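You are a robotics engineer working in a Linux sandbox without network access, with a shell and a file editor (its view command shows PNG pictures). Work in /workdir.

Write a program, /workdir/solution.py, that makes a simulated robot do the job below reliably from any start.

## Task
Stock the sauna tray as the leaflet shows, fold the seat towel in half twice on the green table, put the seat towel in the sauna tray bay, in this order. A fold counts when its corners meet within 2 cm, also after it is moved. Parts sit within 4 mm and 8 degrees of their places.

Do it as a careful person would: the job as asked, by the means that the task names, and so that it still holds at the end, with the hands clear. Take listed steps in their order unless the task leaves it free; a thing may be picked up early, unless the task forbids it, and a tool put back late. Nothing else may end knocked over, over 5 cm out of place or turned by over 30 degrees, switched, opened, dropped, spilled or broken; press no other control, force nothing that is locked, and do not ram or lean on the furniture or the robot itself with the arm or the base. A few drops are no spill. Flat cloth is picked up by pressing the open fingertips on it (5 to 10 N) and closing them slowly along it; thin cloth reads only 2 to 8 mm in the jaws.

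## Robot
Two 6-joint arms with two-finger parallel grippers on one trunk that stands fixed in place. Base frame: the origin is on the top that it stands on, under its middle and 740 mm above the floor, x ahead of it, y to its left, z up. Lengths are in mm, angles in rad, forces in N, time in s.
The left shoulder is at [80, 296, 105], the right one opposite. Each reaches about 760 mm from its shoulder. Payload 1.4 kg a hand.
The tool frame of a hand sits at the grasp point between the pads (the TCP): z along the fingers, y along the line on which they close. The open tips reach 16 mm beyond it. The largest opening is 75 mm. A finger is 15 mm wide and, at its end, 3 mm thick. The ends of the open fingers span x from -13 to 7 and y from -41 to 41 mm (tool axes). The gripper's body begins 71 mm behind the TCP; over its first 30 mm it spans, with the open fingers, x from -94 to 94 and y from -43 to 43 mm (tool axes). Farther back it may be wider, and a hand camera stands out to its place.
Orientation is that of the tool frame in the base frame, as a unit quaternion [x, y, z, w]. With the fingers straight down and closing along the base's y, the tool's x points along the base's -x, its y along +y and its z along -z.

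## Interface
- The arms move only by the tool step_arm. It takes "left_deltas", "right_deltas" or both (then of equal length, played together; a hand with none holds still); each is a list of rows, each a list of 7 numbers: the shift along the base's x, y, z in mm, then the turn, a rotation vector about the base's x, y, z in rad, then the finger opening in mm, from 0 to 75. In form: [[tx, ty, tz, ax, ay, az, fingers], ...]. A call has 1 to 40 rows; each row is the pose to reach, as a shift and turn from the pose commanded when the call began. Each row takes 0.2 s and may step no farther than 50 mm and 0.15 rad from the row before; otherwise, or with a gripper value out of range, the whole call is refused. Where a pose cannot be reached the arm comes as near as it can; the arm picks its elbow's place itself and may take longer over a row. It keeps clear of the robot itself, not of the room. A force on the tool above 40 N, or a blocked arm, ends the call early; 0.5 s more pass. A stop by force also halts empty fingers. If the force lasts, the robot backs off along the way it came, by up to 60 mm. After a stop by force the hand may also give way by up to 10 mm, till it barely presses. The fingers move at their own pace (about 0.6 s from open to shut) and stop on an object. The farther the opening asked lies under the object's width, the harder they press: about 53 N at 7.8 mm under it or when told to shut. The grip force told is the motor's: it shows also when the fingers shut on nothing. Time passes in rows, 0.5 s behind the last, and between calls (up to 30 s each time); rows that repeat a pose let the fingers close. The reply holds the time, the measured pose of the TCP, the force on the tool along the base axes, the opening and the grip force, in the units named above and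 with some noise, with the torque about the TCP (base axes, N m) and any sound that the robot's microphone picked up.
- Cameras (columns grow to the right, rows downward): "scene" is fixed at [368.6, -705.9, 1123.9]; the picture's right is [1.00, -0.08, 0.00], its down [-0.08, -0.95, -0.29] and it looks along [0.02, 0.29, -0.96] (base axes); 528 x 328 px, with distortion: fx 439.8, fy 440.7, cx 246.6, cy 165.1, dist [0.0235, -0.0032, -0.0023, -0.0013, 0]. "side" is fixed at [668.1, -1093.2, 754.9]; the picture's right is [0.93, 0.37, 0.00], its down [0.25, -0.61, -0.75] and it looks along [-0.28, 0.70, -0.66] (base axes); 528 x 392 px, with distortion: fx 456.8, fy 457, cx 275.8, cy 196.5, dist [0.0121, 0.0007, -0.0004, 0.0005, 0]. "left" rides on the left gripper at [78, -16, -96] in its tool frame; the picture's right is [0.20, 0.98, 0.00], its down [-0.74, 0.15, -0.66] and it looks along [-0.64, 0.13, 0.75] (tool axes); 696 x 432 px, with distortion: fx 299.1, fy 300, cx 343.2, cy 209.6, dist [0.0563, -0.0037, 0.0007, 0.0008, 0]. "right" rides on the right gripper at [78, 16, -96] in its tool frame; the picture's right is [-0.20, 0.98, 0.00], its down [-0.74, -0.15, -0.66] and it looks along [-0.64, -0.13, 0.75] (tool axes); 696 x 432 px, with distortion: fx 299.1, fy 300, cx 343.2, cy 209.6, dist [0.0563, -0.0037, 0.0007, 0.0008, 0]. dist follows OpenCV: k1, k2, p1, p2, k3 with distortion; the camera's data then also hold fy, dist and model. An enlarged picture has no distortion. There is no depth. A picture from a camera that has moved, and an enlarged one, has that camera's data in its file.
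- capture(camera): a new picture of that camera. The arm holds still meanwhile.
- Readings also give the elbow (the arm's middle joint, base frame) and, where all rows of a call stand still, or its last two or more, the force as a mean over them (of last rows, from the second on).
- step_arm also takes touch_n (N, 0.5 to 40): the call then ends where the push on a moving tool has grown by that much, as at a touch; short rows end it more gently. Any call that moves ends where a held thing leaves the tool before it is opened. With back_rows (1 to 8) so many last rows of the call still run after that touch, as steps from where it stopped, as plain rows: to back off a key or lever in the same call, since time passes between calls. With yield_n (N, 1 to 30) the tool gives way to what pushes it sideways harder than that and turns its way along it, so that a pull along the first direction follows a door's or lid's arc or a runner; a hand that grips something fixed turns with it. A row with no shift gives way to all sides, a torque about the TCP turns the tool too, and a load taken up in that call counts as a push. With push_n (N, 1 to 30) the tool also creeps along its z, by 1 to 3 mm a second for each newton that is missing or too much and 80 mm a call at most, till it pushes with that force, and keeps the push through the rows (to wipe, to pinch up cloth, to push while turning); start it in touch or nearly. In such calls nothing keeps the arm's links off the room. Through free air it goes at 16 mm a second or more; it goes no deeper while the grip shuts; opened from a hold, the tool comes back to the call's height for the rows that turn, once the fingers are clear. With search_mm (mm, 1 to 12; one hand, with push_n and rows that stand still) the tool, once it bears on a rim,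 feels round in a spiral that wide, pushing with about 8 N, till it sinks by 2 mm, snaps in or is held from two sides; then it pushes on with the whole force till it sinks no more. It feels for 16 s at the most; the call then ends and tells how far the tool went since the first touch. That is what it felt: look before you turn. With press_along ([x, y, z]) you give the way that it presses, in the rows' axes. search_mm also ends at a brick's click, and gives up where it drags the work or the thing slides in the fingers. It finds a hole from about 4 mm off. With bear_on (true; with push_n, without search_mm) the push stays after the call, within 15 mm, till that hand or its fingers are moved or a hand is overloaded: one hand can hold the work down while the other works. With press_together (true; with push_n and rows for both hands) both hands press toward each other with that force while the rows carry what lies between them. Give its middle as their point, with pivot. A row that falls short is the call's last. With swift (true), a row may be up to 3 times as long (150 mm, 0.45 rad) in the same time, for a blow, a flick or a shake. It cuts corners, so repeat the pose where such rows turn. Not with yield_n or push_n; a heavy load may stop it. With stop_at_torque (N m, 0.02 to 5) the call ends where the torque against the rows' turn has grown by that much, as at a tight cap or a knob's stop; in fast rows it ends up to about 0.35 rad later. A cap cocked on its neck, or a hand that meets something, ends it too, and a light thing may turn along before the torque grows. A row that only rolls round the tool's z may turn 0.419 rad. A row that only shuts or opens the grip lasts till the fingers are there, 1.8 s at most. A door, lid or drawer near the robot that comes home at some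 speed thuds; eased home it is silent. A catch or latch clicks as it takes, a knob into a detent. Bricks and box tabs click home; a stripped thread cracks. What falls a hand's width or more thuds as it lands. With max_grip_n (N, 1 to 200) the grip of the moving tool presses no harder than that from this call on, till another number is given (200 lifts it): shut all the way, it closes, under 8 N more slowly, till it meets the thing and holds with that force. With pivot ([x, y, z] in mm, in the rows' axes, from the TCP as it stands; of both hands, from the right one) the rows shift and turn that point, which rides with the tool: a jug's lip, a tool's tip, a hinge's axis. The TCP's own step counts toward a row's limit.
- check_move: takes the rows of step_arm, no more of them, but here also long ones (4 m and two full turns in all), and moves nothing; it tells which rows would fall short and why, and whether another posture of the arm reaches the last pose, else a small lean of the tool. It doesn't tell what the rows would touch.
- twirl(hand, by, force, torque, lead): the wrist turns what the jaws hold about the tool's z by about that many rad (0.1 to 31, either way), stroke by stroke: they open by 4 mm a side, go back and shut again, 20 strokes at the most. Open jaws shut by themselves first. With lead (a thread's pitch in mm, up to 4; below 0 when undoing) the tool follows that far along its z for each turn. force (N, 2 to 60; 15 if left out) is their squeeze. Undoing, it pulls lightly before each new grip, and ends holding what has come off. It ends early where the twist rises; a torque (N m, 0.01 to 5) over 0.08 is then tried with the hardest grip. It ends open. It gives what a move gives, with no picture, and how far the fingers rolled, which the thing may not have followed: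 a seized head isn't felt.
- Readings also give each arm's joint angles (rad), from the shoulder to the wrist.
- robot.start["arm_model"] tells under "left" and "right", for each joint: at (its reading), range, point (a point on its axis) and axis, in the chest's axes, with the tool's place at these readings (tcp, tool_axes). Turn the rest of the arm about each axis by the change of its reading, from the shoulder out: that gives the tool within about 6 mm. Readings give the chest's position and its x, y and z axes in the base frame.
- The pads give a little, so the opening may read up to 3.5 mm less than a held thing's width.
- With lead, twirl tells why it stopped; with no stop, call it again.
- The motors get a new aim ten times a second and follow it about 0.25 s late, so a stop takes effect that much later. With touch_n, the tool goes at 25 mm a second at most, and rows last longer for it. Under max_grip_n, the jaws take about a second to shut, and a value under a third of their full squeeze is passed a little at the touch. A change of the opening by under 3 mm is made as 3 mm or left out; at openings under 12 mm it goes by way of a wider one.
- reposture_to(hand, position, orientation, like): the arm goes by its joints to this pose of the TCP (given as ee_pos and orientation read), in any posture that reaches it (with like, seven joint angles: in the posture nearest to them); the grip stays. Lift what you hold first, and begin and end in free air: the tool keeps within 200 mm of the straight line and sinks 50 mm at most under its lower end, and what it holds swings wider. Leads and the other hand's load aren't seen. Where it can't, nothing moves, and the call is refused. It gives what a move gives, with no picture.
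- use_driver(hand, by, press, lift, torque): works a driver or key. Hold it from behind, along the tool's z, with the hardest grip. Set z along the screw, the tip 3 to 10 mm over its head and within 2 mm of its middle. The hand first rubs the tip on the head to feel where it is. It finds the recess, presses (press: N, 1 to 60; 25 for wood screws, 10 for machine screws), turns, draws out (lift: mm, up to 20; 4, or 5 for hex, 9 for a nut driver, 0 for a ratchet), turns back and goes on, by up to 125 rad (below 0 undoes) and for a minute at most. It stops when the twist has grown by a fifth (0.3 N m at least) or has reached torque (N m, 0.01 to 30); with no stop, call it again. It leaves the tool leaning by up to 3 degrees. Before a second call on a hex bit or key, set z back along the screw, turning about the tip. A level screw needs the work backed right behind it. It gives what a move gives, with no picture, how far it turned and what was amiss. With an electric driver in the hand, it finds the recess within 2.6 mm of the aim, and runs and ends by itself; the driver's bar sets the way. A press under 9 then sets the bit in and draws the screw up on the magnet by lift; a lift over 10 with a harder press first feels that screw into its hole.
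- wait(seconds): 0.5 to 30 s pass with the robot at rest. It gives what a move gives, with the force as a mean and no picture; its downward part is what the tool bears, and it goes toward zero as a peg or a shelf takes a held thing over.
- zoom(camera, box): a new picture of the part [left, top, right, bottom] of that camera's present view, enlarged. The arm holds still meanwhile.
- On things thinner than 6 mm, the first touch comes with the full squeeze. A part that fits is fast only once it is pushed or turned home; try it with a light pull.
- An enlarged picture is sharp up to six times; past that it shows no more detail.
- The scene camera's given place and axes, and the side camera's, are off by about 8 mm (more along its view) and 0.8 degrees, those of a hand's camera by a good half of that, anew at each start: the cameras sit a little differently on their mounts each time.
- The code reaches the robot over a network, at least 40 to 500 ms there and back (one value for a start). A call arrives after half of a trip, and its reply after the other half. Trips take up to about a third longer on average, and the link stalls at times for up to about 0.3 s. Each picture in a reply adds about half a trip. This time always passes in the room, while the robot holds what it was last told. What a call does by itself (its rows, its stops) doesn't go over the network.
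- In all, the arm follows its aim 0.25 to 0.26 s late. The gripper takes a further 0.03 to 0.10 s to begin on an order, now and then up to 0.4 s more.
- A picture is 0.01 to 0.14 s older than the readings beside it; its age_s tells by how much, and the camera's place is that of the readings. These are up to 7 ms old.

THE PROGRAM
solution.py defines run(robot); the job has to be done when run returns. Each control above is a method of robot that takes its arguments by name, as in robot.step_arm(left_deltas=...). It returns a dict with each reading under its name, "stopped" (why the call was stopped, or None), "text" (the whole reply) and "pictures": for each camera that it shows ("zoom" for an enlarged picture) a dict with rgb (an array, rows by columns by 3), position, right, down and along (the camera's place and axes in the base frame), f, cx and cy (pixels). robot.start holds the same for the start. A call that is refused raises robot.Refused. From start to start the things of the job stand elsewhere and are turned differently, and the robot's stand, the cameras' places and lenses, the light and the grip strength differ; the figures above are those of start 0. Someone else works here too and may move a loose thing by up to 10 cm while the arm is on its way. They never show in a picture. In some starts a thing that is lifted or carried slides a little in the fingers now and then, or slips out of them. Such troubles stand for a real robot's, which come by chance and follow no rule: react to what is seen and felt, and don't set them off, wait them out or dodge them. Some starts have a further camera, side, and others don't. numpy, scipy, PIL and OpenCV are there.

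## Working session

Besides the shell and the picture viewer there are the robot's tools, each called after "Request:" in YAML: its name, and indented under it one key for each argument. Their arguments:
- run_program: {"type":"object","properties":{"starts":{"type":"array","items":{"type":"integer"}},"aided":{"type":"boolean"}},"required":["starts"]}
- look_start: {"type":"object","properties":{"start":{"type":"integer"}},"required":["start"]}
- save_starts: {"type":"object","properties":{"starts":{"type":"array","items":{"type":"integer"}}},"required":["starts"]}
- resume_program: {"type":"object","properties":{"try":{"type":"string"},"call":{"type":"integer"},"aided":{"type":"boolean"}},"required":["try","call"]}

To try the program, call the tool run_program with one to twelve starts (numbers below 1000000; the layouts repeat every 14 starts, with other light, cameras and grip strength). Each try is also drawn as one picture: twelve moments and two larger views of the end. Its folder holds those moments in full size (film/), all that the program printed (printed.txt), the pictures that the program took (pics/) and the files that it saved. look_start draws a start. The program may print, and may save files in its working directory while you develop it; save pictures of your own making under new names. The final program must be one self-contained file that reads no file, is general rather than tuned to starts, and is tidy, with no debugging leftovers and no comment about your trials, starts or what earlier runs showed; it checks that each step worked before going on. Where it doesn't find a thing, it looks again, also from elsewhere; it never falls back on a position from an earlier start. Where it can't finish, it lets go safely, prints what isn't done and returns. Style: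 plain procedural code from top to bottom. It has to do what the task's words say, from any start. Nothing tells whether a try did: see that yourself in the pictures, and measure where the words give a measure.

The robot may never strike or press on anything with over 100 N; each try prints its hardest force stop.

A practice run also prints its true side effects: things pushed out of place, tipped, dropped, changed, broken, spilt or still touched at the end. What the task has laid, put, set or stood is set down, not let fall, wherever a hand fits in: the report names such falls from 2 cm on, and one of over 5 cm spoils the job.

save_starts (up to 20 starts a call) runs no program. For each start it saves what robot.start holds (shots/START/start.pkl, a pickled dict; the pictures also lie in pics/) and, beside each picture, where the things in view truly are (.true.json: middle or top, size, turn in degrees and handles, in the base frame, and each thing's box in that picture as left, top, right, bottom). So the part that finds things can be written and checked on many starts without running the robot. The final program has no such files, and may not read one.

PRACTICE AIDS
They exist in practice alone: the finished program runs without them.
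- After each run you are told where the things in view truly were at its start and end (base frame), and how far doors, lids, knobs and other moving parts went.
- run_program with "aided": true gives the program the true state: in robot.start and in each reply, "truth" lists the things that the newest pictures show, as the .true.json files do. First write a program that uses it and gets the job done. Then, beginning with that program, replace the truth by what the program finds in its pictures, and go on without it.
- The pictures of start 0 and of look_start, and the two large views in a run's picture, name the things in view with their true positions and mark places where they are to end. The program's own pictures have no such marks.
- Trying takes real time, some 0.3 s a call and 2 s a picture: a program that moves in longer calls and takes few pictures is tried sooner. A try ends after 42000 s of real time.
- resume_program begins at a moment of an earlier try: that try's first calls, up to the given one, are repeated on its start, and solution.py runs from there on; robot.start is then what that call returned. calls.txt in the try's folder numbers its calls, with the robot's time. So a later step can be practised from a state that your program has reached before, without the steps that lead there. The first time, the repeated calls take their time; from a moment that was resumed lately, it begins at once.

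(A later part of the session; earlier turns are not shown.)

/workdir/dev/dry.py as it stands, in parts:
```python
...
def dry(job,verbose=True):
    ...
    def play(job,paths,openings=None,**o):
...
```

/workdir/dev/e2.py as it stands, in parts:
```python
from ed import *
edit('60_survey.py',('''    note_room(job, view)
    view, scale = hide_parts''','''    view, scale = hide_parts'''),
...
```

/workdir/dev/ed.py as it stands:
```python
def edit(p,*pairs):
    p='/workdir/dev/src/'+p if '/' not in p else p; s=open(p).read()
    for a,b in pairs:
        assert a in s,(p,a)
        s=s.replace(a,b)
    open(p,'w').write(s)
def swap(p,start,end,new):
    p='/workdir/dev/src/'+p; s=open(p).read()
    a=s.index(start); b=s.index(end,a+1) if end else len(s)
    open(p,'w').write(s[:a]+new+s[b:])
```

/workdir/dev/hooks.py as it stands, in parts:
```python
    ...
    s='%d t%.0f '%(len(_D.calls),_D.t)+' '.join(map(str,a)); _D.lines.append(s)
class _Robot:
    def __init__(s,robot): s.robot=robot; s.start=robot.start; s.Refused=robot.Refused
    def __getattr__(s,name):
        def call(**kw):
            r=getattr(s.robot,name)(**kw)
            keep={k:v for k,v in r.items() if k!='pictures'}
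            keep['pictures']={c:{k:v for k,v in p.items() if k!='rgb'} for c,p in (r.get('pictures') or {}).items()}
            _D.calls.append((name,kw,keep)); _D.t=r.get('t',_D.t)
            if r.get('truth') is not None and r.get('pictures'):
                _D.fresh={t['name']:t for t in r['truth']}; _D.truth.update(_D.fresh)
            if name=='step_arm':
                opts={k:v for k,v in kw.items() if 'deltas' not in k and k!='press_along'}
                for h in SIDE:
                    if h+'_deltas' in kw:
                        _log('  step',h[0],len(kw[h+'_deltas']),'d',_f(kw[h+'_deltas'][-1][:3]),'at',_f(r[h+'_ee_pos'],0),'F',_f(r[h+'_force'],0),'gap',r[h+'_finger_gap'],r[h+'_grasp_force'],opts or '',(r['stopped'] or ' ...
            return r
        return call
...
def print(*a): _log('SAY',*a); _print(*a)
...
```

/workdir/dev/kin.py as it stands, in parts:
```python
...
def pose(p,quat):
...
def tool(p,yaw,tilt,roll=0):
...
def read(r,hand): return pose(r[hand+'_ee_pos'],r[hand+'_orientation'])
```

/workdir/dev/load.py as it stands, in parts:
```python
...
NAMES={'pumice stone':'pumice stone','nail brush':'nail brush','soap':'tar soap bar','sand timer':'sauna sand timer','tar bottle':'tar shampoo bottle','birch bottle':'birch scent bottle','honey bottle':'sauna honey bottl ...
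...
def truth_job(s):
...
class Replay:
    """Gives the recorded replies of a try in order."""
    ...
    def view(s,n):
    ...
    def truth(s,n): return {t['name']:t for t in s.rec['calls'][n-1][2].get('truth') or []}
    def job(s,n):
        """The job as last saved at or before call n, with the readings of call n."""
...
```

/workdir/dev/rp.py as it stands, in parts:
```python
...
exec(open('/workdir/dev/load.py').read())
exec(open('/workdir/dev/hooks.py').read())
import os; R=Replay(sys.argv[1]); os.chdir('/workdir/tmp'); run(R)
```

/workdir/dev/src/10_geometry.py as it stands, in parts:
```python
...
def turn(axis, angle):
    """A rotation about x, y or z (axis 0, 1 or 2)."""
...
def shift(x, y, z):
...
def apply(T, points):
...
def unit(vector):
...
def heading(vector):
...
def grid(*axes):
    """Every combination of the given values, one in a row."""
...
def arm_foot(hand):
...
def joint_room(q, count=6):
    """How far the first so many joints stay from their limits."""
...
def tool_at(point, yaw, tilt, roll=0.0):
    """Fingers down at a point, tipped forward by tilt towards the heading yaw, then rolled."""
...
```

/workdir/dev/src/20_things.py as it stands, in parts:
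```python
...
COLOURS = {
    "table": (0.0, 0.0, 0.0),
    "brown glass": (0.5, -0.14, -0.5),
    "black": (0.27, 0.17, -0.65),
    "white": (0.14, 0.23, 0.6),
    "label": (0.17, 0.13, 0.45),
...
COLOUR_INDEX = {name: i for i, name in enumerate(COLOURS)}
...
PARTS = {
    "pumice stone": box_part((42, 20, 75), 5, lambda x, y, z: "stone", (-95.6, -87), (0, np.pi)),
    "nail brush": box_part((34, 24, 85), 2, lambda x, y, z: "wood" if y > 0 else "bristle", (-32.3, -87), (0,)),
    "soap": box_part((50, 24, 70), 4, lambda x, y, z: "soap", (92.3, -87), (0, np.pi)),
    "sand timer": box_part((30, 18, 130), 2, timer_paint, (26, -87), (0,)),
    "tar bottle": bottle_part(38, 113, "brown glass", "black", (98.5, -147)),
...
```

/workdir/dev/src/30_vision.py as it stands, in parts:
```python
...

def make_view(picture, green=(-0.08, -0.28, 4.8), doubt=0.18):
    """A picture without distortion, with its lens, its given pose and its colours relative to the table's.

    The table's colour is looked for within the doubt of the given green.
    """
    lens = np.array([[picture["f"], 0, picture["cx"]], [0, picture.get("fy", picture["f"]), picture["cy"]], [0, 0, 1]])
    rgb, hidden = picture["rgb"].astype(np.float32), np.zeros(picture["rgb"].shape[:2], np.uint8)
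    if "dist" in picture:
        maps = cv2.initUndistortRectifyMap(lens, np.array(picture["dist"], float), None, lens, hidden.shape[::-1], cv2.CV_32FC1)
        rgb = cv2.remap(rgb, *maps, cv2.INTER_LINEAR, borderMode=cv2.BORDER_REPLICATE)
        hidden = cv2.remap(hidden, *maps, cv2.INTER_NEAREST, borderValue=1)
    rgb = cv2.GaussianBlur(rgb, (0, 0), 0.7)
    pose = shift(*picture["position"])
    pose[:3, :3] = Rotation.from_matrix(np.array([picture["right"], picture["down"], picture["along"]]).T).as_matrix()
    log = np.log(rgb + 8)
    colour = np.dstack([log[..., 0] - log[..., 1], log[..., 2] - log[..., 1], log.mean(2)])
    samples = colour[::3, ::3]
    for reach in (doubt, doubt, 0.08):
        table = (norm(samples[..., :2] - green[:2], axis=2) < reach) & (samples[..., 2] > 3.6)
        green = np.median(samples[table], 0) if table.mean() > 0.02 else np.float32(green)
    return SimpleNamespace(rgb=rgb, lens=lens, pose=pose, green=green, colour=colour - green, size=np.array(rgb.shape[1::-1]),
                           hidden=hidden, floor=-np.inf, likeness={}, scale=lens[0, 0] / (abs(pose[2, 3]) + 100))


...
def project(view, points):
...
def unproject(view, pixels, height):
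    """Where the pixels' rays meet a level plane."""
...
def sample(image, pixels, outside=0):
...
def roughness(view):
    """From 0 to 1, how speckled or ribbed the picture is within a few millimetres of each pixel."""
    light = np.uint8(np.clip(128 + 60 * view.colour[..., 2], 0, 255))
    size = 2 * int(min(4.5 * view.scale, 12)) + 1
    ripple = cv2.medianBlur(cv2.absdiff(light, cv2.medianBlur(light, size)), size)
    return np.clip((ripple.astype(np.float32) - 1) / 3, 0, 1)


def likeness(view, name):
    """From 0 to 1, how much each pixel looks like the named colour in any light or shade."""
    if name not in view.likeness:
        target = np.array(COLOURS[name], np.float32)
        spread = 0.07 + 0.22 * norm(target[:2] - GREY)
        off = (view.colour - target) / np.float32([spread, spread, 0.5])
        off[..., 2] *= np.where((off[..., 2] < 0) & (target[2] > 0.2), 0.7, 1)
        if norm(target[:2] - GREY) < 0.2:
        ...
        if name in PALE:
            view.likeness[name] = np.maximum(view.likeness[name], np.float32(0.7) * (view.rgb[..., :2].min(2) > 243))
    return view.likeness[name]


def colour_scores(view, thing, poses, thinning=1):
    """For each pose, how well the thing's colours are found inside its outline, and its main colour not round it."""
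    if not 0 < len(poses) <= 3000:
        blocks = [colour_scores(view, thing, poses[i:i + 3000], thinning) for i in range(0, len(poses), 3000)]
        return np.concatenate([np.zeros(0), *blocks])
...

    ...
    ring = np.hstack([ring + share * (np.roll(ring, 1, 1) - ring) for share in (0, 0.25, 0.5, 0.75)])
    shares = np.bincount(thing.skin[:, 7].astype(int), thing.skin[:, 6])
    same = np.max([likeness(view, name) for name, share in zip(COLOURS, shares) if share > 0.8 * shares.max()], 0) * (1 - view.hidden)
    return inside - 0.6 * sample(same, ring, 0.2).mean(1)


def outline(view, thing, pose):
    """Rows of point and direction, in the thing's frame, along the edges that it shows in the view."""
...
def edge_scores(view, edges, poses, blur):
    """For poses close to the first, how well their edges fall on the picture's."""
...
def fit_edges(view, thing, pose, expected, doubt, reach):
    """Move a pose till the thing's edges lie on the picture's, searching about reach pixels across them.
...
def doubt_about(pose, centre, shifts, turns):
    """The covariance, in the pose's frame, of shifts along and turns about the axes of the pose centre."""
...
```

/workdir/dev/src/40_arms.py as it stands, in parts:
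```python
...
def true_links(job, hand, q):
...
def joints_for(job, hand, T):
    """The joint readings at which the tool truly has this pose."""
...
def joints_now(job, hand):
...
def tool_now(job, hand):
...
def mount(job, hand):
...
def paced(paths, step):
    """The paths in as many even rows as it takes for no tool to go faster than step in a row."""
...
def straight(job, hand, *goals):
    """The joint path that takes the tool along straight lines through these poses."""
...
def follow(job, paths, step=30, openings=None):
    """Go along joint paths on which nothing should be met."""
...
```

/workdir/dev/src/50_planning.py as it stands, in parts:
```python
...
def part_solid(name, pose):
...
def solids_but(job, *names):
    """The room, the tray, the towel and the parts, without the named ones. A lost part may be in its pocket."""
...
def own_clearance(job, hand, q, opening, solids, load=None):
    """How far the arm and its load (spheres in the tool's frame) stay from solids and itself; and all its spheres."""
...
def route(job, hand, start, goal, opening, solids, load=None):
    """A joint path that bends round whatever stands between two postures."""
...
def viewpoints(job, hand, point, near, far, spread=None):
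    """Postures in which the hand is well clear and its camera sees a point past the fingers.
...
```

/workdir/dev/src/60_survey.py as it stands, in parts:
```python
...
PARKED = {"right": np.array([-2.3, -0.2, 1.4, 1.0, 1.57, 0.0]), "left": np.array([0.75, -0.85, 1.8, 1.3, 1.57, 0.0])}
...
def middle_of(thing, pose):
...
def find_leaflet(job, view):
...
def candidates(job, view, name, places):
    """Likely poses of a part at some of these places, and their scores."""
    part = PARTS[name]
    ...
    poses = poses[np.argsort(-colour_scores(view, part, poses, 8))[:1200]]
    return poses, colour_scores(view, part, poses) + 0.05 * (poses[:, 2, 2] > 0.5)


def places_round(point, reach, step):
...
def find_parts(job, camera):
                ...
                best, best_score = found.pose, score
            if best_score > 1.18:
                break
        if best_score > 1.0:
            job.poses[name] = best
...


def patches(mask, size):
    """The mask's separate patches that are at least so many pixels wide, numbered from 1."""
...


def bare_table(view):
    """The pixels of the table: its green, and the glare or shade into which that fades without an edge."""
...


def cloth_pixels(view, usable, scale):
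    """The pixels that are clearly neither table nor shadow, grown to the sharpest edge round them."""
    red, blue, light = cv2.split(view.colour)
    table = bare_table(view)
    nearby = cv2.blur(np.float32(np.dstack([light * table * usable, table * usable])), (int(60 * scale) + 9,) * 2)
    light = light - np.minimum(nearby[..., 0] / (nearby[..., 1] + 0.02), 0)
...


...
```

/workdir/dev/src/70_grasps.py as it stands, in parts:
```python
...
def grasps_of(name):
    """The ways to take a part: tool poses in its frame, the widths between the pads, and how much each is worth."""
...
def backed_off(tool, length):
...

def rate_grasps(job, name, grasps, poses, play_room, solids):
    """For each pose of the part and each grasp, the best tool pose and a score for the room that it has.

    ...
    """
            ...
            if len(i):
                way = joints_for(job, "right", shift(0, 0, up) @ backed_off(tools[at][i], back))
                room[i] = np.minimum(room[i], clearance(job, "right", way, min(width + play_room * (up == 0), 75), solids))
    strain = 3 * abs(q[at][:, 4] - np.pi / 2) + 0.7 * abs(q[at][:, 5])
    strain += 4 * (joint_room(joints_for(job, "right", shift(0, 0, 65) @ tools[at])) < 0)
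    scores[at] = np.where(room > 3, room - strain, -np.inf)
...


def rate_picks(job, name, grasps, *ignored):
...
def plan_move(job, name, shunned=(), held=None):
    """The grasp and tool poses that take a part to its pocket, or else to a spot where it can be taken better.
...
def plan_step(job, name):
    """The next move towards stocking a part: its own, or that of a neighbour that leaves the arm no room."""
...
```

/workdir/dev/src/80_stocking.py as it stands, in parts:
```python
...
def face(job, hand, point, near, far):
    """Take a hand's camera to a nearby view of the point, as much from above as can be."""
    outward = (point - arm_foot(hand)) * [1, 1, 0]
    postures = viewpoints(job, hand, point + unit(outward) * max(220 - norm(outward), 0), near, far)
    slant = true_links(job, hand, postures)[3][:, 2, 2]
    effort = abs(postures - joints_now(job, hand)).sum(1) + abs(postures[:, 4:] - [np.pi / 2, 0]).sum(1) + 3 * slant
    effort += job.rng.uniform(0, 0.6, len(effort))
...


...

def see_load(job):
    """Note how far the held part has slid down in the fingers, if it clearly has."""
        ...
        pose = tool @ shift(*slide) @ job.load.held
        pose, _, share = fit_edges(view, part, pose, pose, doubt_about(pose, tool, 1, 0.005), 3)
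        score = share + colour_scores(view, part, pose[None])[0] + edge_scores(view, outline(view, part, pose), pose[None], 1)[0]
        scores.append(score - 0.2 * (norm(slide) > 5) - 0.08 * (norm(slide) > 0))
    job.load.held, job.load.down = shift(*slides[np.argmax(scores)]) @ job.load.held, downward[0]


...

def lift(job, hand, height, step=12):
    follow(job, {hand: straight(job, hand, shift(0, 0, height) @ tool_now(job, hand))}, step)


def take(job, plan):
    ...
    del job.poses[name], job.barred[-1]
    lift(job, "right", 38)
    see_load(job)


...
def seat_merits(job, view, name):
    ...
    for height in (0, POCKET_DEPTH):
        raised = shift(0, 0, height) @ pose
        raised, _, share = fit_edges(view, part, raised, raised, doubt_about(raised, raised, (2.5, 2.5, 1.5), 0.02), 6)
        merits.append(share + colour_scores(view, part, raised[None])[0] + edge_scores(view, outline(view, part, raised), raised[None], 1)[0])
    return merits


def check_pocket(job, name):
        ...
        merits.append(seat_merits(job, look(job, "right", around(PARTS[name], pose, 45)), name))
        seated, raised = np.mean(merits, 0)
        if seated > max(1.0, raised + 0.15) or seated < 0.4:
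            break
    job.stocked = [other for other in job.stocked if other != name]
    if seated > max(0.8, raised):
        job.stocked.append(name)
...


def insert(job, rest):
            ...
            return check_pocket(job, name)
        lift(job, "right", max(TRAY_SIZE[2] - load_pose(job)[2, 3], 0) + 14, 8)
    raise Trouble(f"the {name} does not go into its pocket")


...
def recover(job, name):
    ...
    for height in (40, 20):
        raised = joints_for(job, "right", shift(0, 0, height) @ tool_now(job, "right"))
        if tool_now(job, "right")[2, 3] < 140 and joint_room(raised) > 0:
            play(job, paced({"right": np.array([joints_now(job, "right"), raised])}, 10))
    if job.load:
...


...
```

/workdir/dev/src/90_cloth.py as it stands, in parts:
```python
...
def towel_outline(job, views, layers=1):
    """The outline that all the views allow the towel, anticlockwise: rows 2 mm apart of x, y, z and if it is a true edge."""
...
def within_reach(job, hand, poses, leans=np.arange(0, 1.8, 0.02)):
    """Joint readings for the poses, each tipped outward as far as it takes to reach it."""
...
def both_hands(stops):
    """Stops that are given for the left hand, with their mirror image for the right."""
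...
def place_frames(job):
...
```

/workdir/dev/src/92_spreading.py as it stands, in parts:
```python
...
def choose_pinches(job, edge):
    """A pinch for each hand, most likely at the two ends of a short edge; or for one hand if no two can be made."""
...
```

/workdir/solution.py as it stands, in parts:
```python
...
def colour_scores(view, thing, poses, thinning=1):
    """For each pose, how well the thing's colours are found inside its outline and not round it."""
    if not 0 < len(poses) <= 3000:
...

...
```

```bash
cd /workdir/dev; python - <<'E'
from ed import *
edit('30_vision.py',("""    shares = np.bincount(thing.skin[:, 7].astype(int), thing.skin[:, 6])
    same = np.max([likeness(view, name) for name, share in zip(COLOURS, shares) if share > 0.8 * shares.max()], 0) * (1 - view.hidden)
""","""    same = np.max([maps[i] for i in maps if i != COLOUR_INDEX["label"]], 0) * (1 - view.hidden)
"""),("inside its outline, and its main colour not round it","inside its outline and not round it"))
edit('60_survey.py',('''"""Likely poses of a part at some of these places, and their scores."""''','''"""Likely poses of a part at some of these places, and their scores; upright ones on open table are favoured."""'''),
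("""    return poses, colour_scores(view, part, poses) + 0.05 * (poses[:, 2, 2] > 0.5)
""","""    openness = cv2.blur(np.float32(bare_table(view)), (int(min(130 * view.scale, 200)),) * 2)
    favour = 0.3 * sample(openness, project(view, middle_of(part, poses))[:, None])[:, 0] + 0.05 * (poses[:, 2, 2] > 0.5)
    return poses, colour_scores(view, part, poses) + favour
"""))
E
run(){ (python t93.py 065_start112 065_start116 065_start117 065_start118 > ../tmp/a.txt 2>&1 & python t93.py 065_start120 065_start121 065_start122 065_start123  > ../tmp/b.txt 2>&1; wait); tail -qn 7 ../tmp/a.txt ../tmp/b.txt | cut -c1-200; }; run; python t89.py
```

```text
112 loti [0] 0.90/0.75 hone [0] 0.88/0.60 birc [0] 0.59/0.55 tar  [0] 0.98/0.69 sand [2] 0.82/0.87 soap [0] 0.96/0.85 nail [0] 0.88/0.78 pumi [0] 1.03/0.88 14s
116 loti [0] 0.95/0.81 hone [0] 0.92/0.57 birc [0] 0.66/0.57 tar  [0] 0.95/0.75 sand [0] 0.73/0.66 soap [0] 0.97/0.82 nail [0] 0.85/0.73 pumi [0] 0.99/0.76 13s
117 loti [0] 0.89/0.73 hone [0] 0.83/0.61 birc [0] 0.87/0.52 tar  [0] 0.85/0.72 sand [0] 0.85/0.66 soap [0] 1.05/0.79 nail [0] 0.75/0.62 pumi [0] 0.92/0.63 14s
118 loti [0] 0.99/0.80 hone [0] 0.91/0.61 birc [0] 0.81/0.60 tar  [0] 0.83/0.64 sand [0] 0.74/0.57 soap [0] 1.04/0.98 nail [0] 0.75/0.66 pumi [0] 1.05/0.99 12s
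120 loti [] 0.47/0.79 hone [0] 0.93/0.72 birc [5] 0.53/0.61 tar  [0] 0.70/0.60 sand [1] 0.78/0.88 soap [0] 0.82/0.81 nail [0] 0.92/0.82 pumi [0] 1.01/0.84 15s
121 loti [0] 1.01/0.62 hone [0] 0.90/0.53 birc [0] 0.66/0.50 tar  [0] 0.84/0.75 sand [1] 0.75/0.79 soap [0] 0.98/0.77 nail [0] 0.86/0.80 pumi [0] 1.05/0.75 14s
122 loti [0] 1.06/0.78 hone [0] 0.94/0.63 birc [0] 0.81/0.57 tar  [0] 0.97/0.66 sand [0] 0.77/0.73 soap [0] 1.00/0.85 nail [0] 0.77/0.76 pumi [0] 1.07/0.81 14s
123 loti [0] 1.11/0.66 hone [0] 1.09/0.56 birc [0] 0.93/0.57 tar  [0] 0.92/0.78 sand [0] 0.91/0.85 soap [0] 1.04/0.82 nail [0] 0.92/0.67 pumi [0] 1.03/0.62 12s
('birch bottle', np.False_) 112:0.48>0.54 116:0.52>0.60 117:0.48>0.51 118:0.63>0.68 120:0.60>0.61 121:0.42>0.44 122:0.45>0.54 123:0.29>0.29
('birch bottle', np.True_) 112:0.94>0.94 116:1.17>1.17 117:1.27>1.29 118:0.98>1.19 121:1.34>1.34 122:1.34>1.34 123:1.27>1.27
('honey bottle', np.False_) 112:0.58>0.62 117:0.67>0.71 120:0.62>0.69 122:0.44>0.54
('honey bottle', np.True_) 112:1.18>1.23 116:1.37>1.42 117:1.07>1.12 118:1.21>1.27 120:1.17>1.24 121:1.28>1.34 122:1.37>1.46 123:1.32>1.39
('lotion bottle', np.False_) 112:0.35>0.43 116:0.44>0.53 117:0.59>0.66 120:0.96>1.03 121:0.51>0.58 122:0.62>0.73 123:0.61>0.73
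('lotion bottle', np.True_) 112:1.30>1.39 116:1.49>1.59 117:1.27>1.39 118:1.39>1.44 120:1.20>1.30 121:1.47>1.59 122:1.47>1.56 123:1.59>1.68
('nail brush', np.False_) 112:0.77>0.77 117:0.68>0.76 120:0.85>0.85 121:0.71>0.71 122:0.69>0.69
('nail brush', np.True_) 112:1.27>1.27 116:1.37>1.39 118:1.41>1.44 120:1.06>1.06 121:1.14>1.16 122:1.35>1.35 123:1.33>1.33
('pumice stone', np.False_) 117:1.03>0.74
('pumice stone', np.True_) 112:1.46>1.46 116:1.27>1.29 117:1.17>1.25 118:1.45>1.45 120:1.20>1.20 121:1.43>1.45 122:1.35>1.35 123:1.37>1.37
('sand timer', np.False_) 112:1.07>1.07 116:0.63>0.63 117:0.78>0.78 120:1.02>1.02 121:0.73>0.73 123:0.76>0.76
('sand timer', np.True_) 112:1.70>1.70 116:1.43>1.43 117:1.16>1.16 118:1.29>1.29 120:1.70>1.70 121:1.49>1.49 122:1.39>1.39 123:1.60>1.60
('soap', np.False_) 120:1.12>1.12
('soap', np.True_) 112:1.29>1.29 116:1.30>1.30 117:1.25>1.25 118:1.43>1.43 120:1.29>1.29 121:1.48>1.48 122:1.44>1.44 123:1.57>1.57
('tar bottle', np.False_) 112:0.23>0.28 116:0.45>0.51 117:0.65>0.72 118:0.59>0.65 120:0.56>0.65 121:0.58>0.61 122:0.51>0.56 123:0.24>0.30
('tar bottle', np.True_) 112:1.33>1.39 116:1.20>1.26 117:1.00>1.10 118:1.22>1.27 120:1.01>1.09 121:1.35>1.41 122:1.37>1.44 123:1.35>1.42
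```

```bash
cd /workdir/dev; python - <<'E'
from ed import *
import re
s=open('src/60_survey.py').read()
a=s.index('def patches('); b=s.index('def cloth_pixels(')
block=s[a:b]; open('src/60_survey.py','w').write(s[:a]+s[b:])
block=block.replace('def bare_table(view):','def bare_table(rgb, colour):').replace('view.colour','colour').replace('view.rgb','rgb')
edit('30_vision.py',("def make_view(",block+"def make_view("),
("""    same = np.max([maps[i] for i in maps if i != COLOUR_INDEX["label"]], 0) * (1 - view.hidden)
""","""    same = np.max(list(maps.values()), 0) * (1 - view.hidden) * np.float32(1 - 0.7 * view.bare)
"""),
("""hidden=hidden, floor=-np.inf, likeness={}, scale=lens[0, 0] / (abs(pose[2, 3]) + 100))""",
"""hidden=hidden, bare=bare_table(rgb, colour - green), floor=-np.inf, likeness={},
                           scale=lens[0, 0] / (abs(pose[2, 3]) + 100))"""))
edit('60_survey.py',("np.float32(bare_table(view))","np.float32(view.bare)"),("    table = bare_table(view)\n","    table = view.bare\n"))
E
grep -n "bare_table" src/*.py; run(){ (python t93.py 065_start112 065_start116 065_start117 065_start118 > ../tmp/a.txt 2>&1 & python t93.py 065_start120 065_start121 065_start122 065_start123  > ../tmp/b.txt 2>&1; wait); tail -qn 7 ../tmp/a.txt ../tmp/b.txt | cut -c1-200; }; run; python t89.py
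```

```text
src/30_vision.py:10:def bare_table(rgb, colour):
src/30_vision.py:42:                           hidden=hidden, bare=bare_table(rgb, colour - green), floor=-np.inf, likeness={},
112 loti [0] 0.90/0.74 hone [0] 0.90/0.61 birc [0] 0.73/0.68 tar  [0] 1.01/0.71 sand [2] 0.96/0.98 soap [0] 1.00/0.87 nail [0] 1.07/0.89 pumi [0] 1.07/0.89 17s
116 loti [0] 0.95/0.80 hone [0] 0.94/0.59 birc [0] 0.82/0.63 tar  [0] 0.98/0.77 sand [0] 0.83/0.78 soap [0] 1.00/0.84 nail [0] 0.99/0.80 pumi [0] 1.00/0.77 15s
117 loti [0] 0.89/0.73 hone [0] 0.86/0.63 birc [0] 0.99/0.68 tar  [0] 0.84/0.77 sand [0] 0.98/0.74 soap [0] 1.10/0.85 nail [0] 0.87/0.74 pumi [0] 0.94/0.63 17s
118 loti [0] 0.98/0.78 hone [0] 0.93/0.57 birc [0] 0.72/0.61 tar  [0] 0.78/0.59 sand [0] 0.86/0.63 soap [0] 1.07/1.01 nail [0] 0.86/0.73 pumi [0] 1.06/1.00 13s
120 loti [1] 0.69/0.78 hone [0] 0.93/0.62 birc [2] 0.61/0.66 tar  [0] 0.73/0.61 sand [1] 0.92/1.00 soap [0] 0.87/0.85 nail [0] 1.11/0.93 pumi [0] 1.03/0.92 16s
121 loti [0] 0.99/0.70 hone [0] 0.92/0.56 birc [0] 0.82/0.69 tar  [0] 0.88/0.78 sand [1] 0.91/0.94 soap [0] 1.03/0.79 nail [0] 1.08/0.89 pumi [0] 1.08/0.76 15s
122 loti [0] 1.05/0.79 hone [0] 0.95/0.59 birc [0] 0.96/0.61 tar  [0] 0.99/0.68 sand [0] 0.90/0.87 soap [0] 1.06/0.88 nail [0] 0.96/0.84 pumi [0] 1.10/0.83 16s
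123 loti [0] 1.11/0.73 hone [0] 1.11/0.59 birc [0] 1.07/0.64 tar  [0] 0.95/0.80 sand [0] 1.00/0.96 soap [0] 1.08/0.85 nail [0] 1.07/0.80 pumi [0] 1.05/0.63 14s
('birch bottle', np.False_) 112:0.48>0.57 116:0.52>0.62 117:0.48>0.60 118:0.63>0.72 120:0.60>0.69 121:0.42>0.55 122:0.45>0.59 123:0.29>0.41
('birch bottle', np.True_) 112:0.94>1.08 116:1.17>1.33 117:1.27>1.41 118:0.98>1.09 121:1.34>1.49 122:1.34>1.48 123:1.27>1.42
('honey bottle', np.False_) 112:0.58>0.65 117:0.67>0.73 120:0.62>0.65 122:0.44>0.54
('honey bottle', np.True_) 112:1.18>1.26 116:1.37>1.45 117:1.07>1.15 118:1.21>1.30 120:1.17>1.26 121:1.28>1.36 122:1.37>1.48 123:1.32>1.41
('lotion bottle', np.False_) 112:0.35>0.42 116:0.44>0.54 117:0.59>0.65 120:0.96>0.99 121:0.51>0.57 122:0.62>0.67 123:0.61>0.70
('lotion bottle', np.True_) 112:1.30>1.39 116:1.49>1.58 117:1.27>1.38 118:1.39>1.43 120:1.20>1.29 121:1.47>1.57 122:1.47>1.56 123:1.59>1.68
('nail brush', np.False_) 112:0.77>0.80 117:0.68>0.79 120:0.85>0.90 121:0.71>0.71 122:0.69>0.73
('nail brush', np.True_) 112:1.27>1.42 116:1.37>1.51 118:1.41>1.52 120:1.06>1.19 121:1.14>1.30 122:1.35>1.46 123:1.33>1.46
('pumice stone', np.False_) 117:1.03>0.74
('pumice stone', np.True_) 112:1.46>1.48 116:1.27>1.30 117:1.17>1.27 118:1.45>1.46 120:1.20>1.21 121:1.43>1.46 122:1.35>1.36 123:1.37>1.39
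('sand timer', np.False_) 112:1.07>1.15 116:0.63>0.72 117:0.78>0.85 120:1.02>1.13 121:0.73>0.77 123:0.76>0.85
('sand timer', np.True_) 112:1.70>1.84 116:1.43>1.57 117:1.16>1.30 118:1.29>1.43 120:1.70>1.83 121:1.49>1.65 122:1.39>1.52 123:1.60>1.74
('soap', np.False_) 120:1.12>1.15
('soap', np.True_) 112:1.29>1.33 116:1.30>1.32 117:1.25>1.30 118:1.43>1.45 120:1.29>1.32 121:1.48>1.53 122:1.44>1.49 123:1.57>1.61
('tar bottle', np.False_) 112:0.23>0.31 116:0.45>0.54 117:0.65>0.74 118:0.59>0.61 120:0.56>0.61 121:0.58>0.64 122:0.51>0.58 123:0.24>0.33
('tar bottle', np.True_) 112:1.33>1.43 116:1.20>1.29 117:1.00>1.08 118:1.22>1.26 120:1.01>1.11 121:1.35>1.46 122:1.37>1.46 123:1.35>1.44
```

```bash
cd /workdir/dev; python - <<'E'
from ed import *
edit('60_survey.py',("if best_score > 1.18:","if best_score > 1.28:"),("if best_score > 1.0:","if best_score > 1.03:"))
E
cat > t94.py <<'E'
exec(open('/workdir/dev/load.py').read())
for f in sorted(glob.glob('/workdir/runs/06[45]*')):
    f=f.split('/')[-1]
    try: R=Replay(f)
    except Exception: continue
    out={}
    for e in R.rec['events']:
        if e[0]=='locate' and e[2] in PARTS and not PARTS[e[2]].round and e[4] is not None and R.looks[e[1]][2]=='right':
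            t=R.truth(e[1]).get(NAMES[e[2]])
            if t and norm(middle_of(PARTS[e[2]],e[5].pose)-t['centre'])<25:
                d=lambda P:(np.degrees(heading(P[:3,0]))-t['yaw']+90)%180-90
                out.setdefault(e[2][:4],[]).append('%.0f>%.0f'%(d(e[3]),d(e[5].pose)))
    print(f,' | '.join(k+' '+' '.join(v[:6]) for k,v in out.items()))
E
python t94.py
```

```text
064_start0 
064_start2 
064_start3 
065_start112 sand -0>-1 -1>-0 -0>-1 -1>-1 -0>-0 -0>-0 | nail -2>-2 -2>-1 -1>-6 | pumi 0>-3 -3>0 | soap 4>-1 -1>-1 -1>-1
065_start116 pumi -6>-1 -1>-0 | soap -1>1 1>0 0>-1 | nail 0>-1 -1>-7 | sand 1>0 0>0 0>-0 -0>-0 -0>0 0>-2
065_start117 sand -1>-1 | soap 3>-1 | pumi -2>-2
065_start118 nail -1>2 2>-2 -2>1 | pumi -27>-10 -0>-1 | soap 8>0 0>-1 -1>0 1>1 1>-0 | sand 1>1 1>0 0>0 0>0 0>0 0>1
065_start120 nail -0>-1 -1>-1 -1>-2 -2>-1
065_start121 soap -2>-1 -1>-5 -3>-1 -1>-1 | nail -1>8 0>-0 -0>-1 -1>-2 -2>-2 | pumi -1>-1 -1>-1 | sand -1>-0 -0>-1 -1>-1 -1>-1 -1>-2 0>7
065_start122 soap -1>-2 -2>-1 -1>-1 | nail -0>1 1>0 0>-3 | pumi 3>0 | sand 0>-0 -0>-0 -0>0 -1>-2 -2>-1 0>3
065_start123 sand 0>-3 0>0 0>-0 -0>-0 -0>0 1>4 | soap 1>0 0>-0 -0>-2 | pumi -2>-0 -0>-0 | nail 0>2 2>1
```

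```bash
cd /workdir/dev; python - <<'E'
from ed import *
edit('70_grasps.py',("def rate_grasps(",'''def raised(tool, height):
    """The right tool's pose so much higher; close to the arm's foot, also further from that."""
    outward = (tool[..., :3, 3] - arm_foot("right")) * [1, 1, 0]
    way = unit(outward) * np.clip(1.5 - norm(outward, axis=-1, keepdims=True) / 100, 0, 0.5) + [0, 0, 1]
    return shift(*np.moveaxis(height * way, -1, 0)) @ tool


def rate_grasps('''),("shift(0, 0, up) @ backed_off(tools[at][i], back)","raised(backed_off(tools[at][i], back), up)"),
("shift(0, 0, 65) @ tools[at]","raised(tools[at], 65)"))
edit('80_stocking.py',('''def lift(job, hand, height, step=12):
    follow(job, {hand: straight(job, hand, shift(0, 0, height) @ tool_now(job, hand))}, step)''','''def lift(job, height, step=12):
    follow(job, {"right": straight(job, "right", raised(tool_now(job, "right"), height))}, step)'''),
('lift(job, "right", 38)','lift(job, 38)'),('lift(job, "right", max(','lift(job, max('),
('''        raised = joints_for(job, "right", shift(0, 0, height) @ tool_now(job, "right"))
        if tool_now(job, "right")[2, 3] < 140 and joint_room(raised) > 0:
            play(job, paced({"right": np.array([joints_now(job, "right"), raised])}, 10))''',
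'''        higher = joints_for(job, "right", raised(tool_now(job, "right"), height))
        if tool_now(job, "right")[2, 3] < 140 and joint_room(higher) > 0:
            play(job, paced({"right": np.array([joints_now(job, "right"), higher])}, 10))'''),
('''        raised = shift(0, 0, height) @ pose
        raised, _, share = fit_edges(view, part, raised, raised, doubt_about(raised, raised, (2.5, 2.5, 1.5), 0.02), 6)
        merits.append(share + colour_scores(view, part, raised[None])[0] + edge_scores(view, outline(view, part, raised), raised[None], 1)[0])''',
'''        stance = shift(0, 0, height) @ pose
        merits.append(agreement(view, part, stance, doubt_about(stance, stance, (2.5, 2.5, 1.5), 0.02), 6))'''),
('''        pose, _, share = fit_edges(view, part, pose, pose, doubt_about(pose, tool, 1, 0.005), 3)
        score = share + colour_scores(view, part, pose[None])[0] + edge_scores(view, outline(view, part, pose), pose[None], 1)[0]
''','''        score = agreement(view, part, pose, doubt_about(pose, tool, 1, 0.005), 3)
'''),
('def see_load(job):','''def agreement(view, part, pose, doubt, reach):
    """How well the view's edges and colours bear out that the part is close to this pose."""
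    pose, _, share = fit_edges(view, part, pose, pose, doubt, reach)
    return share + colour_scores(view, part, pose[None])[0] + edge_scores(view, outline(view, part, pose), pose[None], 1)[0]


def see_load(job):'''),
('''        seated, raised = np.mean(merits, 0)
        if seated > max(1.0, raised + 0.15)''','''        seated, perched = np.mean(merits, 0)
        if seated > max(1.0, perched + 0.15)'''),('max(0.8, raised)','max(0.8, perched)'),
('''    outward = (point - arm_foot(hand)) * [1, 1, 0]
    postures = viewpoints(job, hand, point + unit(outward) * max(220 - norm(outward), 0), near, far)
''','''    outward = (point - arm_foot(hand)) * [1, 1, 0]
    point = point + unit(outward) * max(95 - norm(outward), 0)
    postures = viewpoints(job, hand, point, near, far, point + 40 * grid([-1, 1], [-1, 1], [-1, 1]) if norm(outward) < 220 else None)
'''))
E
cat > t92.py <<'E'
exec(open('/workdir/dev/load.py').read())
R=Replay('065_start120'); job=R.job(210); tj=truth_job(120); name='pumice stone'; g=grasps_of(name); P=tj.poses[name]
job.poses['birch bottle']=tj.poses['birch bottle']
for d in (3,0,-3,-6):
  out=[]
  for a in (-0.15,-0.07,0,0.07,0.15):
    job.poses[name]=shift(d,0,0)@P@turn(2,a); t,s=rate_picks(job,name,g); i=s.argmax(); out.append('%d/%.1f'%(np.isfinite(s).sum(),s.max()))
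  print(d,out)
job.poses[name]=P; pl=plan_step(job,name); print(pl.name,pl.pocket,pl.score,pl.rest[:3,3])
def travel(job,hand,q,*a): 
    route(job,hand,joints_now(job,hand),q,75,solids_but(job)); C=true_links(job,hand,q)[3]@mount(job,hand); x=apply(inv(C),pt[None])[0]; print(pt,q,C[:3,3],x[:2]/x[2])
for pt in ([154,-278,38],[173,-437,35],[120,-150,20],[250,-300,40],[100,-300,0],[60,-450,20]):
    pt=np.array(pt,float); t0=time.time()
    try: face(job,'right',pt,230,300)
    except Trouble as e: print(pt,e)
print(time.time()-t0)
E
python t92.py; python names.py
```

```text
3 ['4/3.4', '9/6.9', '13/7.0', '14/8.2', '15/8.4']
0 ['1/3.1', '6/4.7', '10/7.5', '11/7.4', '15/8.8']
-3 ['0/-inf', '2/4.2', '7/7.3', '10/7.2', '11/8.0']
-6 ['0/-inf', '1/4.3', '4/5.0', '8/7.1', '8/7.0']
pumice stone False 8.272847044375624 [240.  30.   0.]
[ 154. -278.   38.] [ 0.64 -0.46  2.04  1.41  1.6   0.76] [  91.52 -174.54  235.52] [-0.51 -0.42]
[ 173. -437.   35.] [-0.41 -0.23  1.93  1.43  1.55  0.16] [ 168.75 -314.09  238.88] [-0.42 -0.33]
[ 120. -150.   20.] [ 0.66 -0.32  1.97  1.4   1.53 -0.78] [ 191.07 -284.22  238.14] [ 0.51 -0.36]
[ 250. -300.   40.] [ 0.48 -0.29  1.95  1.4   1.57  0.11] [ 135.59 -235.1   237.39] [-0.42 -0.33]
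[ 100. -300.    0.] [ 0.64 -0.23  1.94  1.43  1.54  0.87] [ 123.16 -136.1   239.47] [-0.76 -0.57]
[  60. -450.   20.] [-0.79 -0.27  1.88  1.44  1.59  0.57] [ 197.33 -340.93  249.45] [-0.64 -0.39]
0.05419182777404785
unused ['run'] twice [] lines 2410
```

```bash
cd /workdir/dev; python t78.py 0 8 | tail -6; cat >> t86.py <<'E'
    for st in both_hands([(x,155,z,HANG_YAW,t) for x,z,t in [(HANG_X, 385, 0), (190, 335, 0), (275, 285, 0), (285, 200, 0.1), (220, 90, 0.2), (235, 50, 0.3), (290, 34, 0.3)]])['right']:
        T=job.desk@tool_at(st[:3],*st[3:]); q=within_reach(job,'right',T); print('ST',T[:3,3].round(),{k:int(own_clearance(job,'right',q,4,[v])[0]) for k,v in job.fixtures.items() if k in ('leaflet','wall')})
    print('ST leaflet corner',apply(job.leaflet,np.array([[-210,0,0.]])))
E
python t86.py | grep ST | head -16
```

```text
4 r [ 224. -230.   24.] lean 3 room 56 pair 141
9 r [ 230. -215.   24.] lean 9 room 56 pair 136
3 r [ 232. -209.   25.] lean 9 room 65 pair 136
39 l [182.   3. 410.] lean 54 room 33 | r [ 225. -213.  410.] lean 60 room 32 pair 32
5 l [165.  10. 410.] lean 54 room 38 | r [ 213. -226.  410.] lean 65 room 34 pair 162
8 no room for the right arm to move the towel l [304.  28.] #3/3 yaw -15 sc 5.3 r [ 223. -234.] #2/8 yaw -22 sc 6.0 0.9s
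ST [ 234. -257.  385.] {'wall': 34, 'leaflet': 34}
ST [ 347. -234.  335.] {'wall': 41, 'leaflet': 41}
ST [ 430. -217.  285.] {'wall': 36, 'leaflet': 36}
ST [ 440. -215.  200.] {'wall': 39, 'leaflet': 39}
ST [ 376. -228.   90.] {'wall': 155, 'leaflet': 115}
ST [ 391. -225.   50.] {'wall': 155, 'leaflet': 93}
ST [ 445. -214.   34.] {'wall': 155, 'leaflet': 36}
ST leaflet corner [[ 497.6  -202.36    0.  ]]
ST [ 244. -257.  385.] {'wall': 34, 'leaflet': 34}
ST [ 357. -234.  335.] {'wall': 32, 'leaflet': 32}
ST [ 440. -217.  285.] {'wall': 46, 'leaflet': 46}
ST [ 450. -215.  200.] {'wall': 44, 'leaflet': 44}
ST [ 386. -228.   90.] {'wall': 155, 'leaflet': 103}
ST [ 401. -225.   50.] {'wall': 155, 'leaflet': 82}
ST [ 455. -214.   34.] {'wall': 155, 'leaflet': 26}
ST leaflet corner [[ 499.39 -201.64    0.  ]]
```

```bash
cd /workdir/dev; sed -i 's/\[(60, /[(HANG_X, /g' t78.py; python t78.py 0 8 9; cat > t95.py <<'E'
exec(open('/workdir/dev/dry.py').read())
import tracemalloc,resource
R=Replay('065_start122'); print('base',resource.getrusage(0).ru_maxrss/1e3)
tracemalloc.start()
def peak(label,f):
    tracemalloc.reset_peak(); t0=time.time(); r=f(); print(label,'%.0f MB %.1fs'%(tracemalloc.get_traced_memory()[1]/1e6,time.time()-t0)); return r
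job=truth_job(8)
peak('plan timer',lambda:plan_step(job,'sand timer')); peak('plan tar relay',lambda:plan_move(job,'tar bottle',[part_solid('soap',job.poses['soap'])]))
n0=[k[0] for k in R.rec['states'] if k[1]=='find_parts'][0]; job=R.job(n0); v=R.view(n0+5)
peak('cand',lambda:candidates(job,v,'sand timer',places_round(unproject(v,v.size/2,0),180,8)))
peak('viewpoints',lambda:viewpoints(job,'right',np.array([300,0,0.]),300,500,places_round((300,0),150,30)))
peak('route',lambda:route(job,'right',PARKED['right'],joints_for(job,'right',tool_at([300,-100,90],0.3,0)),75,solids_but(job)))
e=[e for e in R.rec['events'] if e[0]=='outline'][1]; job=R.job(e[1]); vs=[R.view(n) for n in list(R.looks) if n<=e[1]][-3:]
peak('outline',lambda:towel_outline(job,vs)); place_frames(job)
peak('choose',lambda:choose_pinches(job,e[2])); peak('leaflet',lambda:find_leaflet(job,R.view(n0+1)))
print('max',resource.getrusage(0).ru_maxrss/1e3)
E
python t95.py; free -m
```

```text
8 ok l [304.  28.] #3/3 yaw -15 sc 5.3 r [ 223. -234.] #2/8 yaw -22 sc 6.0 1.0s pair 32 room 15
9 ok l [374.  20.] #3/3 yaw -23 sc 5.3 r [ 257. -228.] #2/8 yaw -30 sc 6.0 1.0s pair 33 room 11
base 114.76
plan timer 34 MB 2.1s
plan tar relay 85 MB 22.3s
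cand 123 MB 0.6s
viewpoints 59 MB 0.1s
route 34 MB 0.0s
outline 88 MB 0.1s
choose 83 MB 1.5s
leaflet 153 MB 0.5s
max 951.528
               total        used        free      shared  buff/cache   available
Mem:            3984         399        2992          13         819        3585
Swap:              0           0           0
```

```bash
cd /workdir/dev; python - <<'E'
from ed import *
edit('30_vision.py',("len(poses) <= 3000","len(poses) <= 1000"),("poses[i:i + 3000], thinning) for i in range(0, len(poses), 3000)","poses[i:i + 1000], thinning) for i in range(0, len(poses), 1000)"))
edit('/workdir/dev/hooks.py',("            r=getattr(s.robot,name)(**kw)\n","            _trim()\n            r=getattr(s.robot,name)(**kw)\n"),("class _Robot:","def _trim():\n    try:\n        import ctypes; ctypes.CDLL(None).malloc_trim(0)\n    except Exception: pass\nclass _Robot:"))
E
sed -n '95,200p' hooks.py; cat xlib.py build.sh sum.sh; df -h /workdir | tail -1; du -sh ../runs
```

```text
    _log(' corner',_f(c.point[:2],0),'square' if c.square else 'BLUNT','%.0f'%np.degrees(np.arccos(c.edges[0]@c.edges[1])),'runs',c.runs,err)
_wrap('farthest',_after_corner); _wrap('tips_of',lambda r,e:[_after_corner(c,e) for c in r[:6]])
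def _peek(job,label='',at=(290,-20,0),size=330):
    look(job,'scene',grid([at[0]-size,at[0]+size],[at[1]-size,at[1]+size],[0])); _log('PEEK',label,_towel())
for _n in ('pinch','release','take_tip','place_frames','spread','stretch','lay_out','let_down','first_fold','second_fold','inspect_fold','stow','fold_towel','prepare_desk','free_hands'):
    if _n in globals(): _wrap(_n,before=_snap(_n))
_wrap('pinch',lambda r,job,p:_log('PINCHED',p.hand,gap(job,p.hand),_f((tool_now(job,p.hand)-p.poses[-1])[:3,3]),'yaw %.0f'%np.degrees(heading(p.poses[-1][:3,1])-np.pi/2),'lean %.0f'%np.degrees(np.arccos(min(1,-p.poses[-1][2,2])))))
_wrap('begin',lambda job,robot: setattr(_D,'job',job))
def _resume(robot,folder,n):
    rec=_pk.load(open('/workdir/runs/'+folder+'/rec.pkl','rb'))
    key=[k for k in rec['states'] if k[0]<=n][-1]
    job=SimpleNamespace(**_pk.loads(rec['states'][key])); job.robot=robot; _D.job=job
    _D.calls+=[('old',{},{'pictures':{}})]*n; _D.states[n,'resume']=rec['states'][key]
    job.fixtures.update(trunk=solid(np.eye(4),(110,110,110),55),mast=solid(np.eye(4),(60,60,2000),30))
    job.cameras={c:make_view(robot.capture(camera=c)['pictures'][c]) for c in ('scene','left','right')}
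    job.reading=robot.wait(seconds=0.5)
    for h in SIDE: job.arms[h].opening=0 if job.reading[h+'_grasp_force']>10 else min(75,job.reading[h+'_finger_gap'])
    return job
_run0=run
def run(robot):
    t0=_tm.process_time()
    try: globals().get("_main",_run0)(_Robot(robot))
    except Exception:
        _log('CRASH',' < '.join(l.strip().replace('File "solution.py", line ','') for l in _tb.format_exc().split('\n')[::-1] if l and (', line' in l or l[0]!=' ') and ' in g' not in l)); _print(_tb.format_exc().strip().split('\n')[-1])
    _log('END cpu %.0f rss %d'%(_tm.process_time()-t0,__import__('resource').getrusage(0).ru_maxrss/1024),len(_D.job.stocked)); _print(_D.lines[-1])
    open('log.txt','w').write('\n'.join(_D.lines)+'\n')
    _pk.dump({'start':{k:v for k,v in robot.start.items() if k!='pictures'},'calls':_D.calls,'events':_D.events,'states':_D.states},open('rec.pkl','wb'))


def _zoom(job,hand): look(job,hand,tool_now(job,hand)[:3,3]+grid([-55,55],[-55,55],[-25,10]))
def _aided(): return 'seat towel' in _D.truth
def _near(job,h,label):
    _zoom(job,h); t=_D.fresh.get('seat towel')
    if t:
        c=apply(inv(tool_now(job,h)),np.array(t['own_corners'])); i=np.where(norm(c,axis=1)<70)[0]
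        _log(label,h,i,' | '.join(_f(x,0) for x in c[i]),'gap',gap(job,h))
def _grips(job,*a):
    if holds_cloth(job,'right'): _near(job,'right','GRIP')
_wrap('let_down',before=_grips)
_wrap('pinch',lambda r,job,p:_near(job,p.hand,'TOOK'))
def _report(job,label,frame):
    t=_D.fresh.get('seat towel')
    if not t: return
    C=np.array(t['own_corners']); c=(C-C.mean(0))@frame[:3,:3]; c[:,2]=C[:,2]; c=c[np.argsort(c[:,2])]
    if label=='fold1':
        c=c[np.argsort(c[:,0])]; _log('STACK',label,'top-bottom near',_f((c[1]-c[0])*np.sign(c[1,2]-c[0,2]),0),'far',_f((c[3]-c[2])*np.sign(c[3,2]-c[2,2]),0))
    else: _log('STACK',label,' | '.join(_f(x,0) for x in c),'max %.0f'%norm(c[:,None,:2]-c[:,:2],axis=2).max())
def _after_inspect(r,job):
    layers=2*job.folds
    near,far=r; _log('SIDES',_f([norm(far[h].point-near[h].point) for h in SIDE]+[span(near),span(far)],0)); _report(job,'fold%d'%(layers//2),job.bench)
    if layers==4: _peek(job,at=(390,-100,0),size=130)
_wrap('inspect_fold',_after_inspect)
def _after_stow(job,*a): _peek(job,at=(540,-460,0),size=180); _report(job,'bay',job.tray)
_wrap('check_bay',before=_after_stow)
_wrap('choose_pinches',lambda r,job,e:_log('CHOSE',{p.hand:_f(p.tip.point[:2],0) for p in r}))
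_wrap('closer_look',lambda r,*a:(_log('CLOSER'),_after_corner(r,None)))
_wrap('stretch',lambda r,job:_log('STRETCH %.0f'%(2*r)))

_persist=persist
def persist(job,step,tries): return _persist(job,step,min(tries,4))
#!/bin/sh
# build.sh [extra files]: sources + hooks + extras -> solution.py
cd /workdir; cat dev/src/*.py dev/hooks.py "$@" > solution.py; python -c "import ast;ast.parse(open('solution.py').read())"
#!/bin/sh
for f in /workdir/runs/$1_start*/log.txt; do echo "== $f"; grep -E "${2:-TIP|relay|CRASH|SAY|END|seated.*False}" $f | grep -v "  step" | cut -c1-${3:-150}; done
/dev/vda        252G  4.1G   78G   5% /
2.4G	../runs
```

```bash
cd /workdir; sed -i '/job.fixtures.update(trunk=solid(np.eye(4),(110,110,110),55)/d' dev/hooks.py; sh dev/build.sh dev/xlib.py; (while true; do free -m | awk 'NR==2{print $3}'; sleep 20; done > tmp/mem.txt &)
```

```text
(no output)
```

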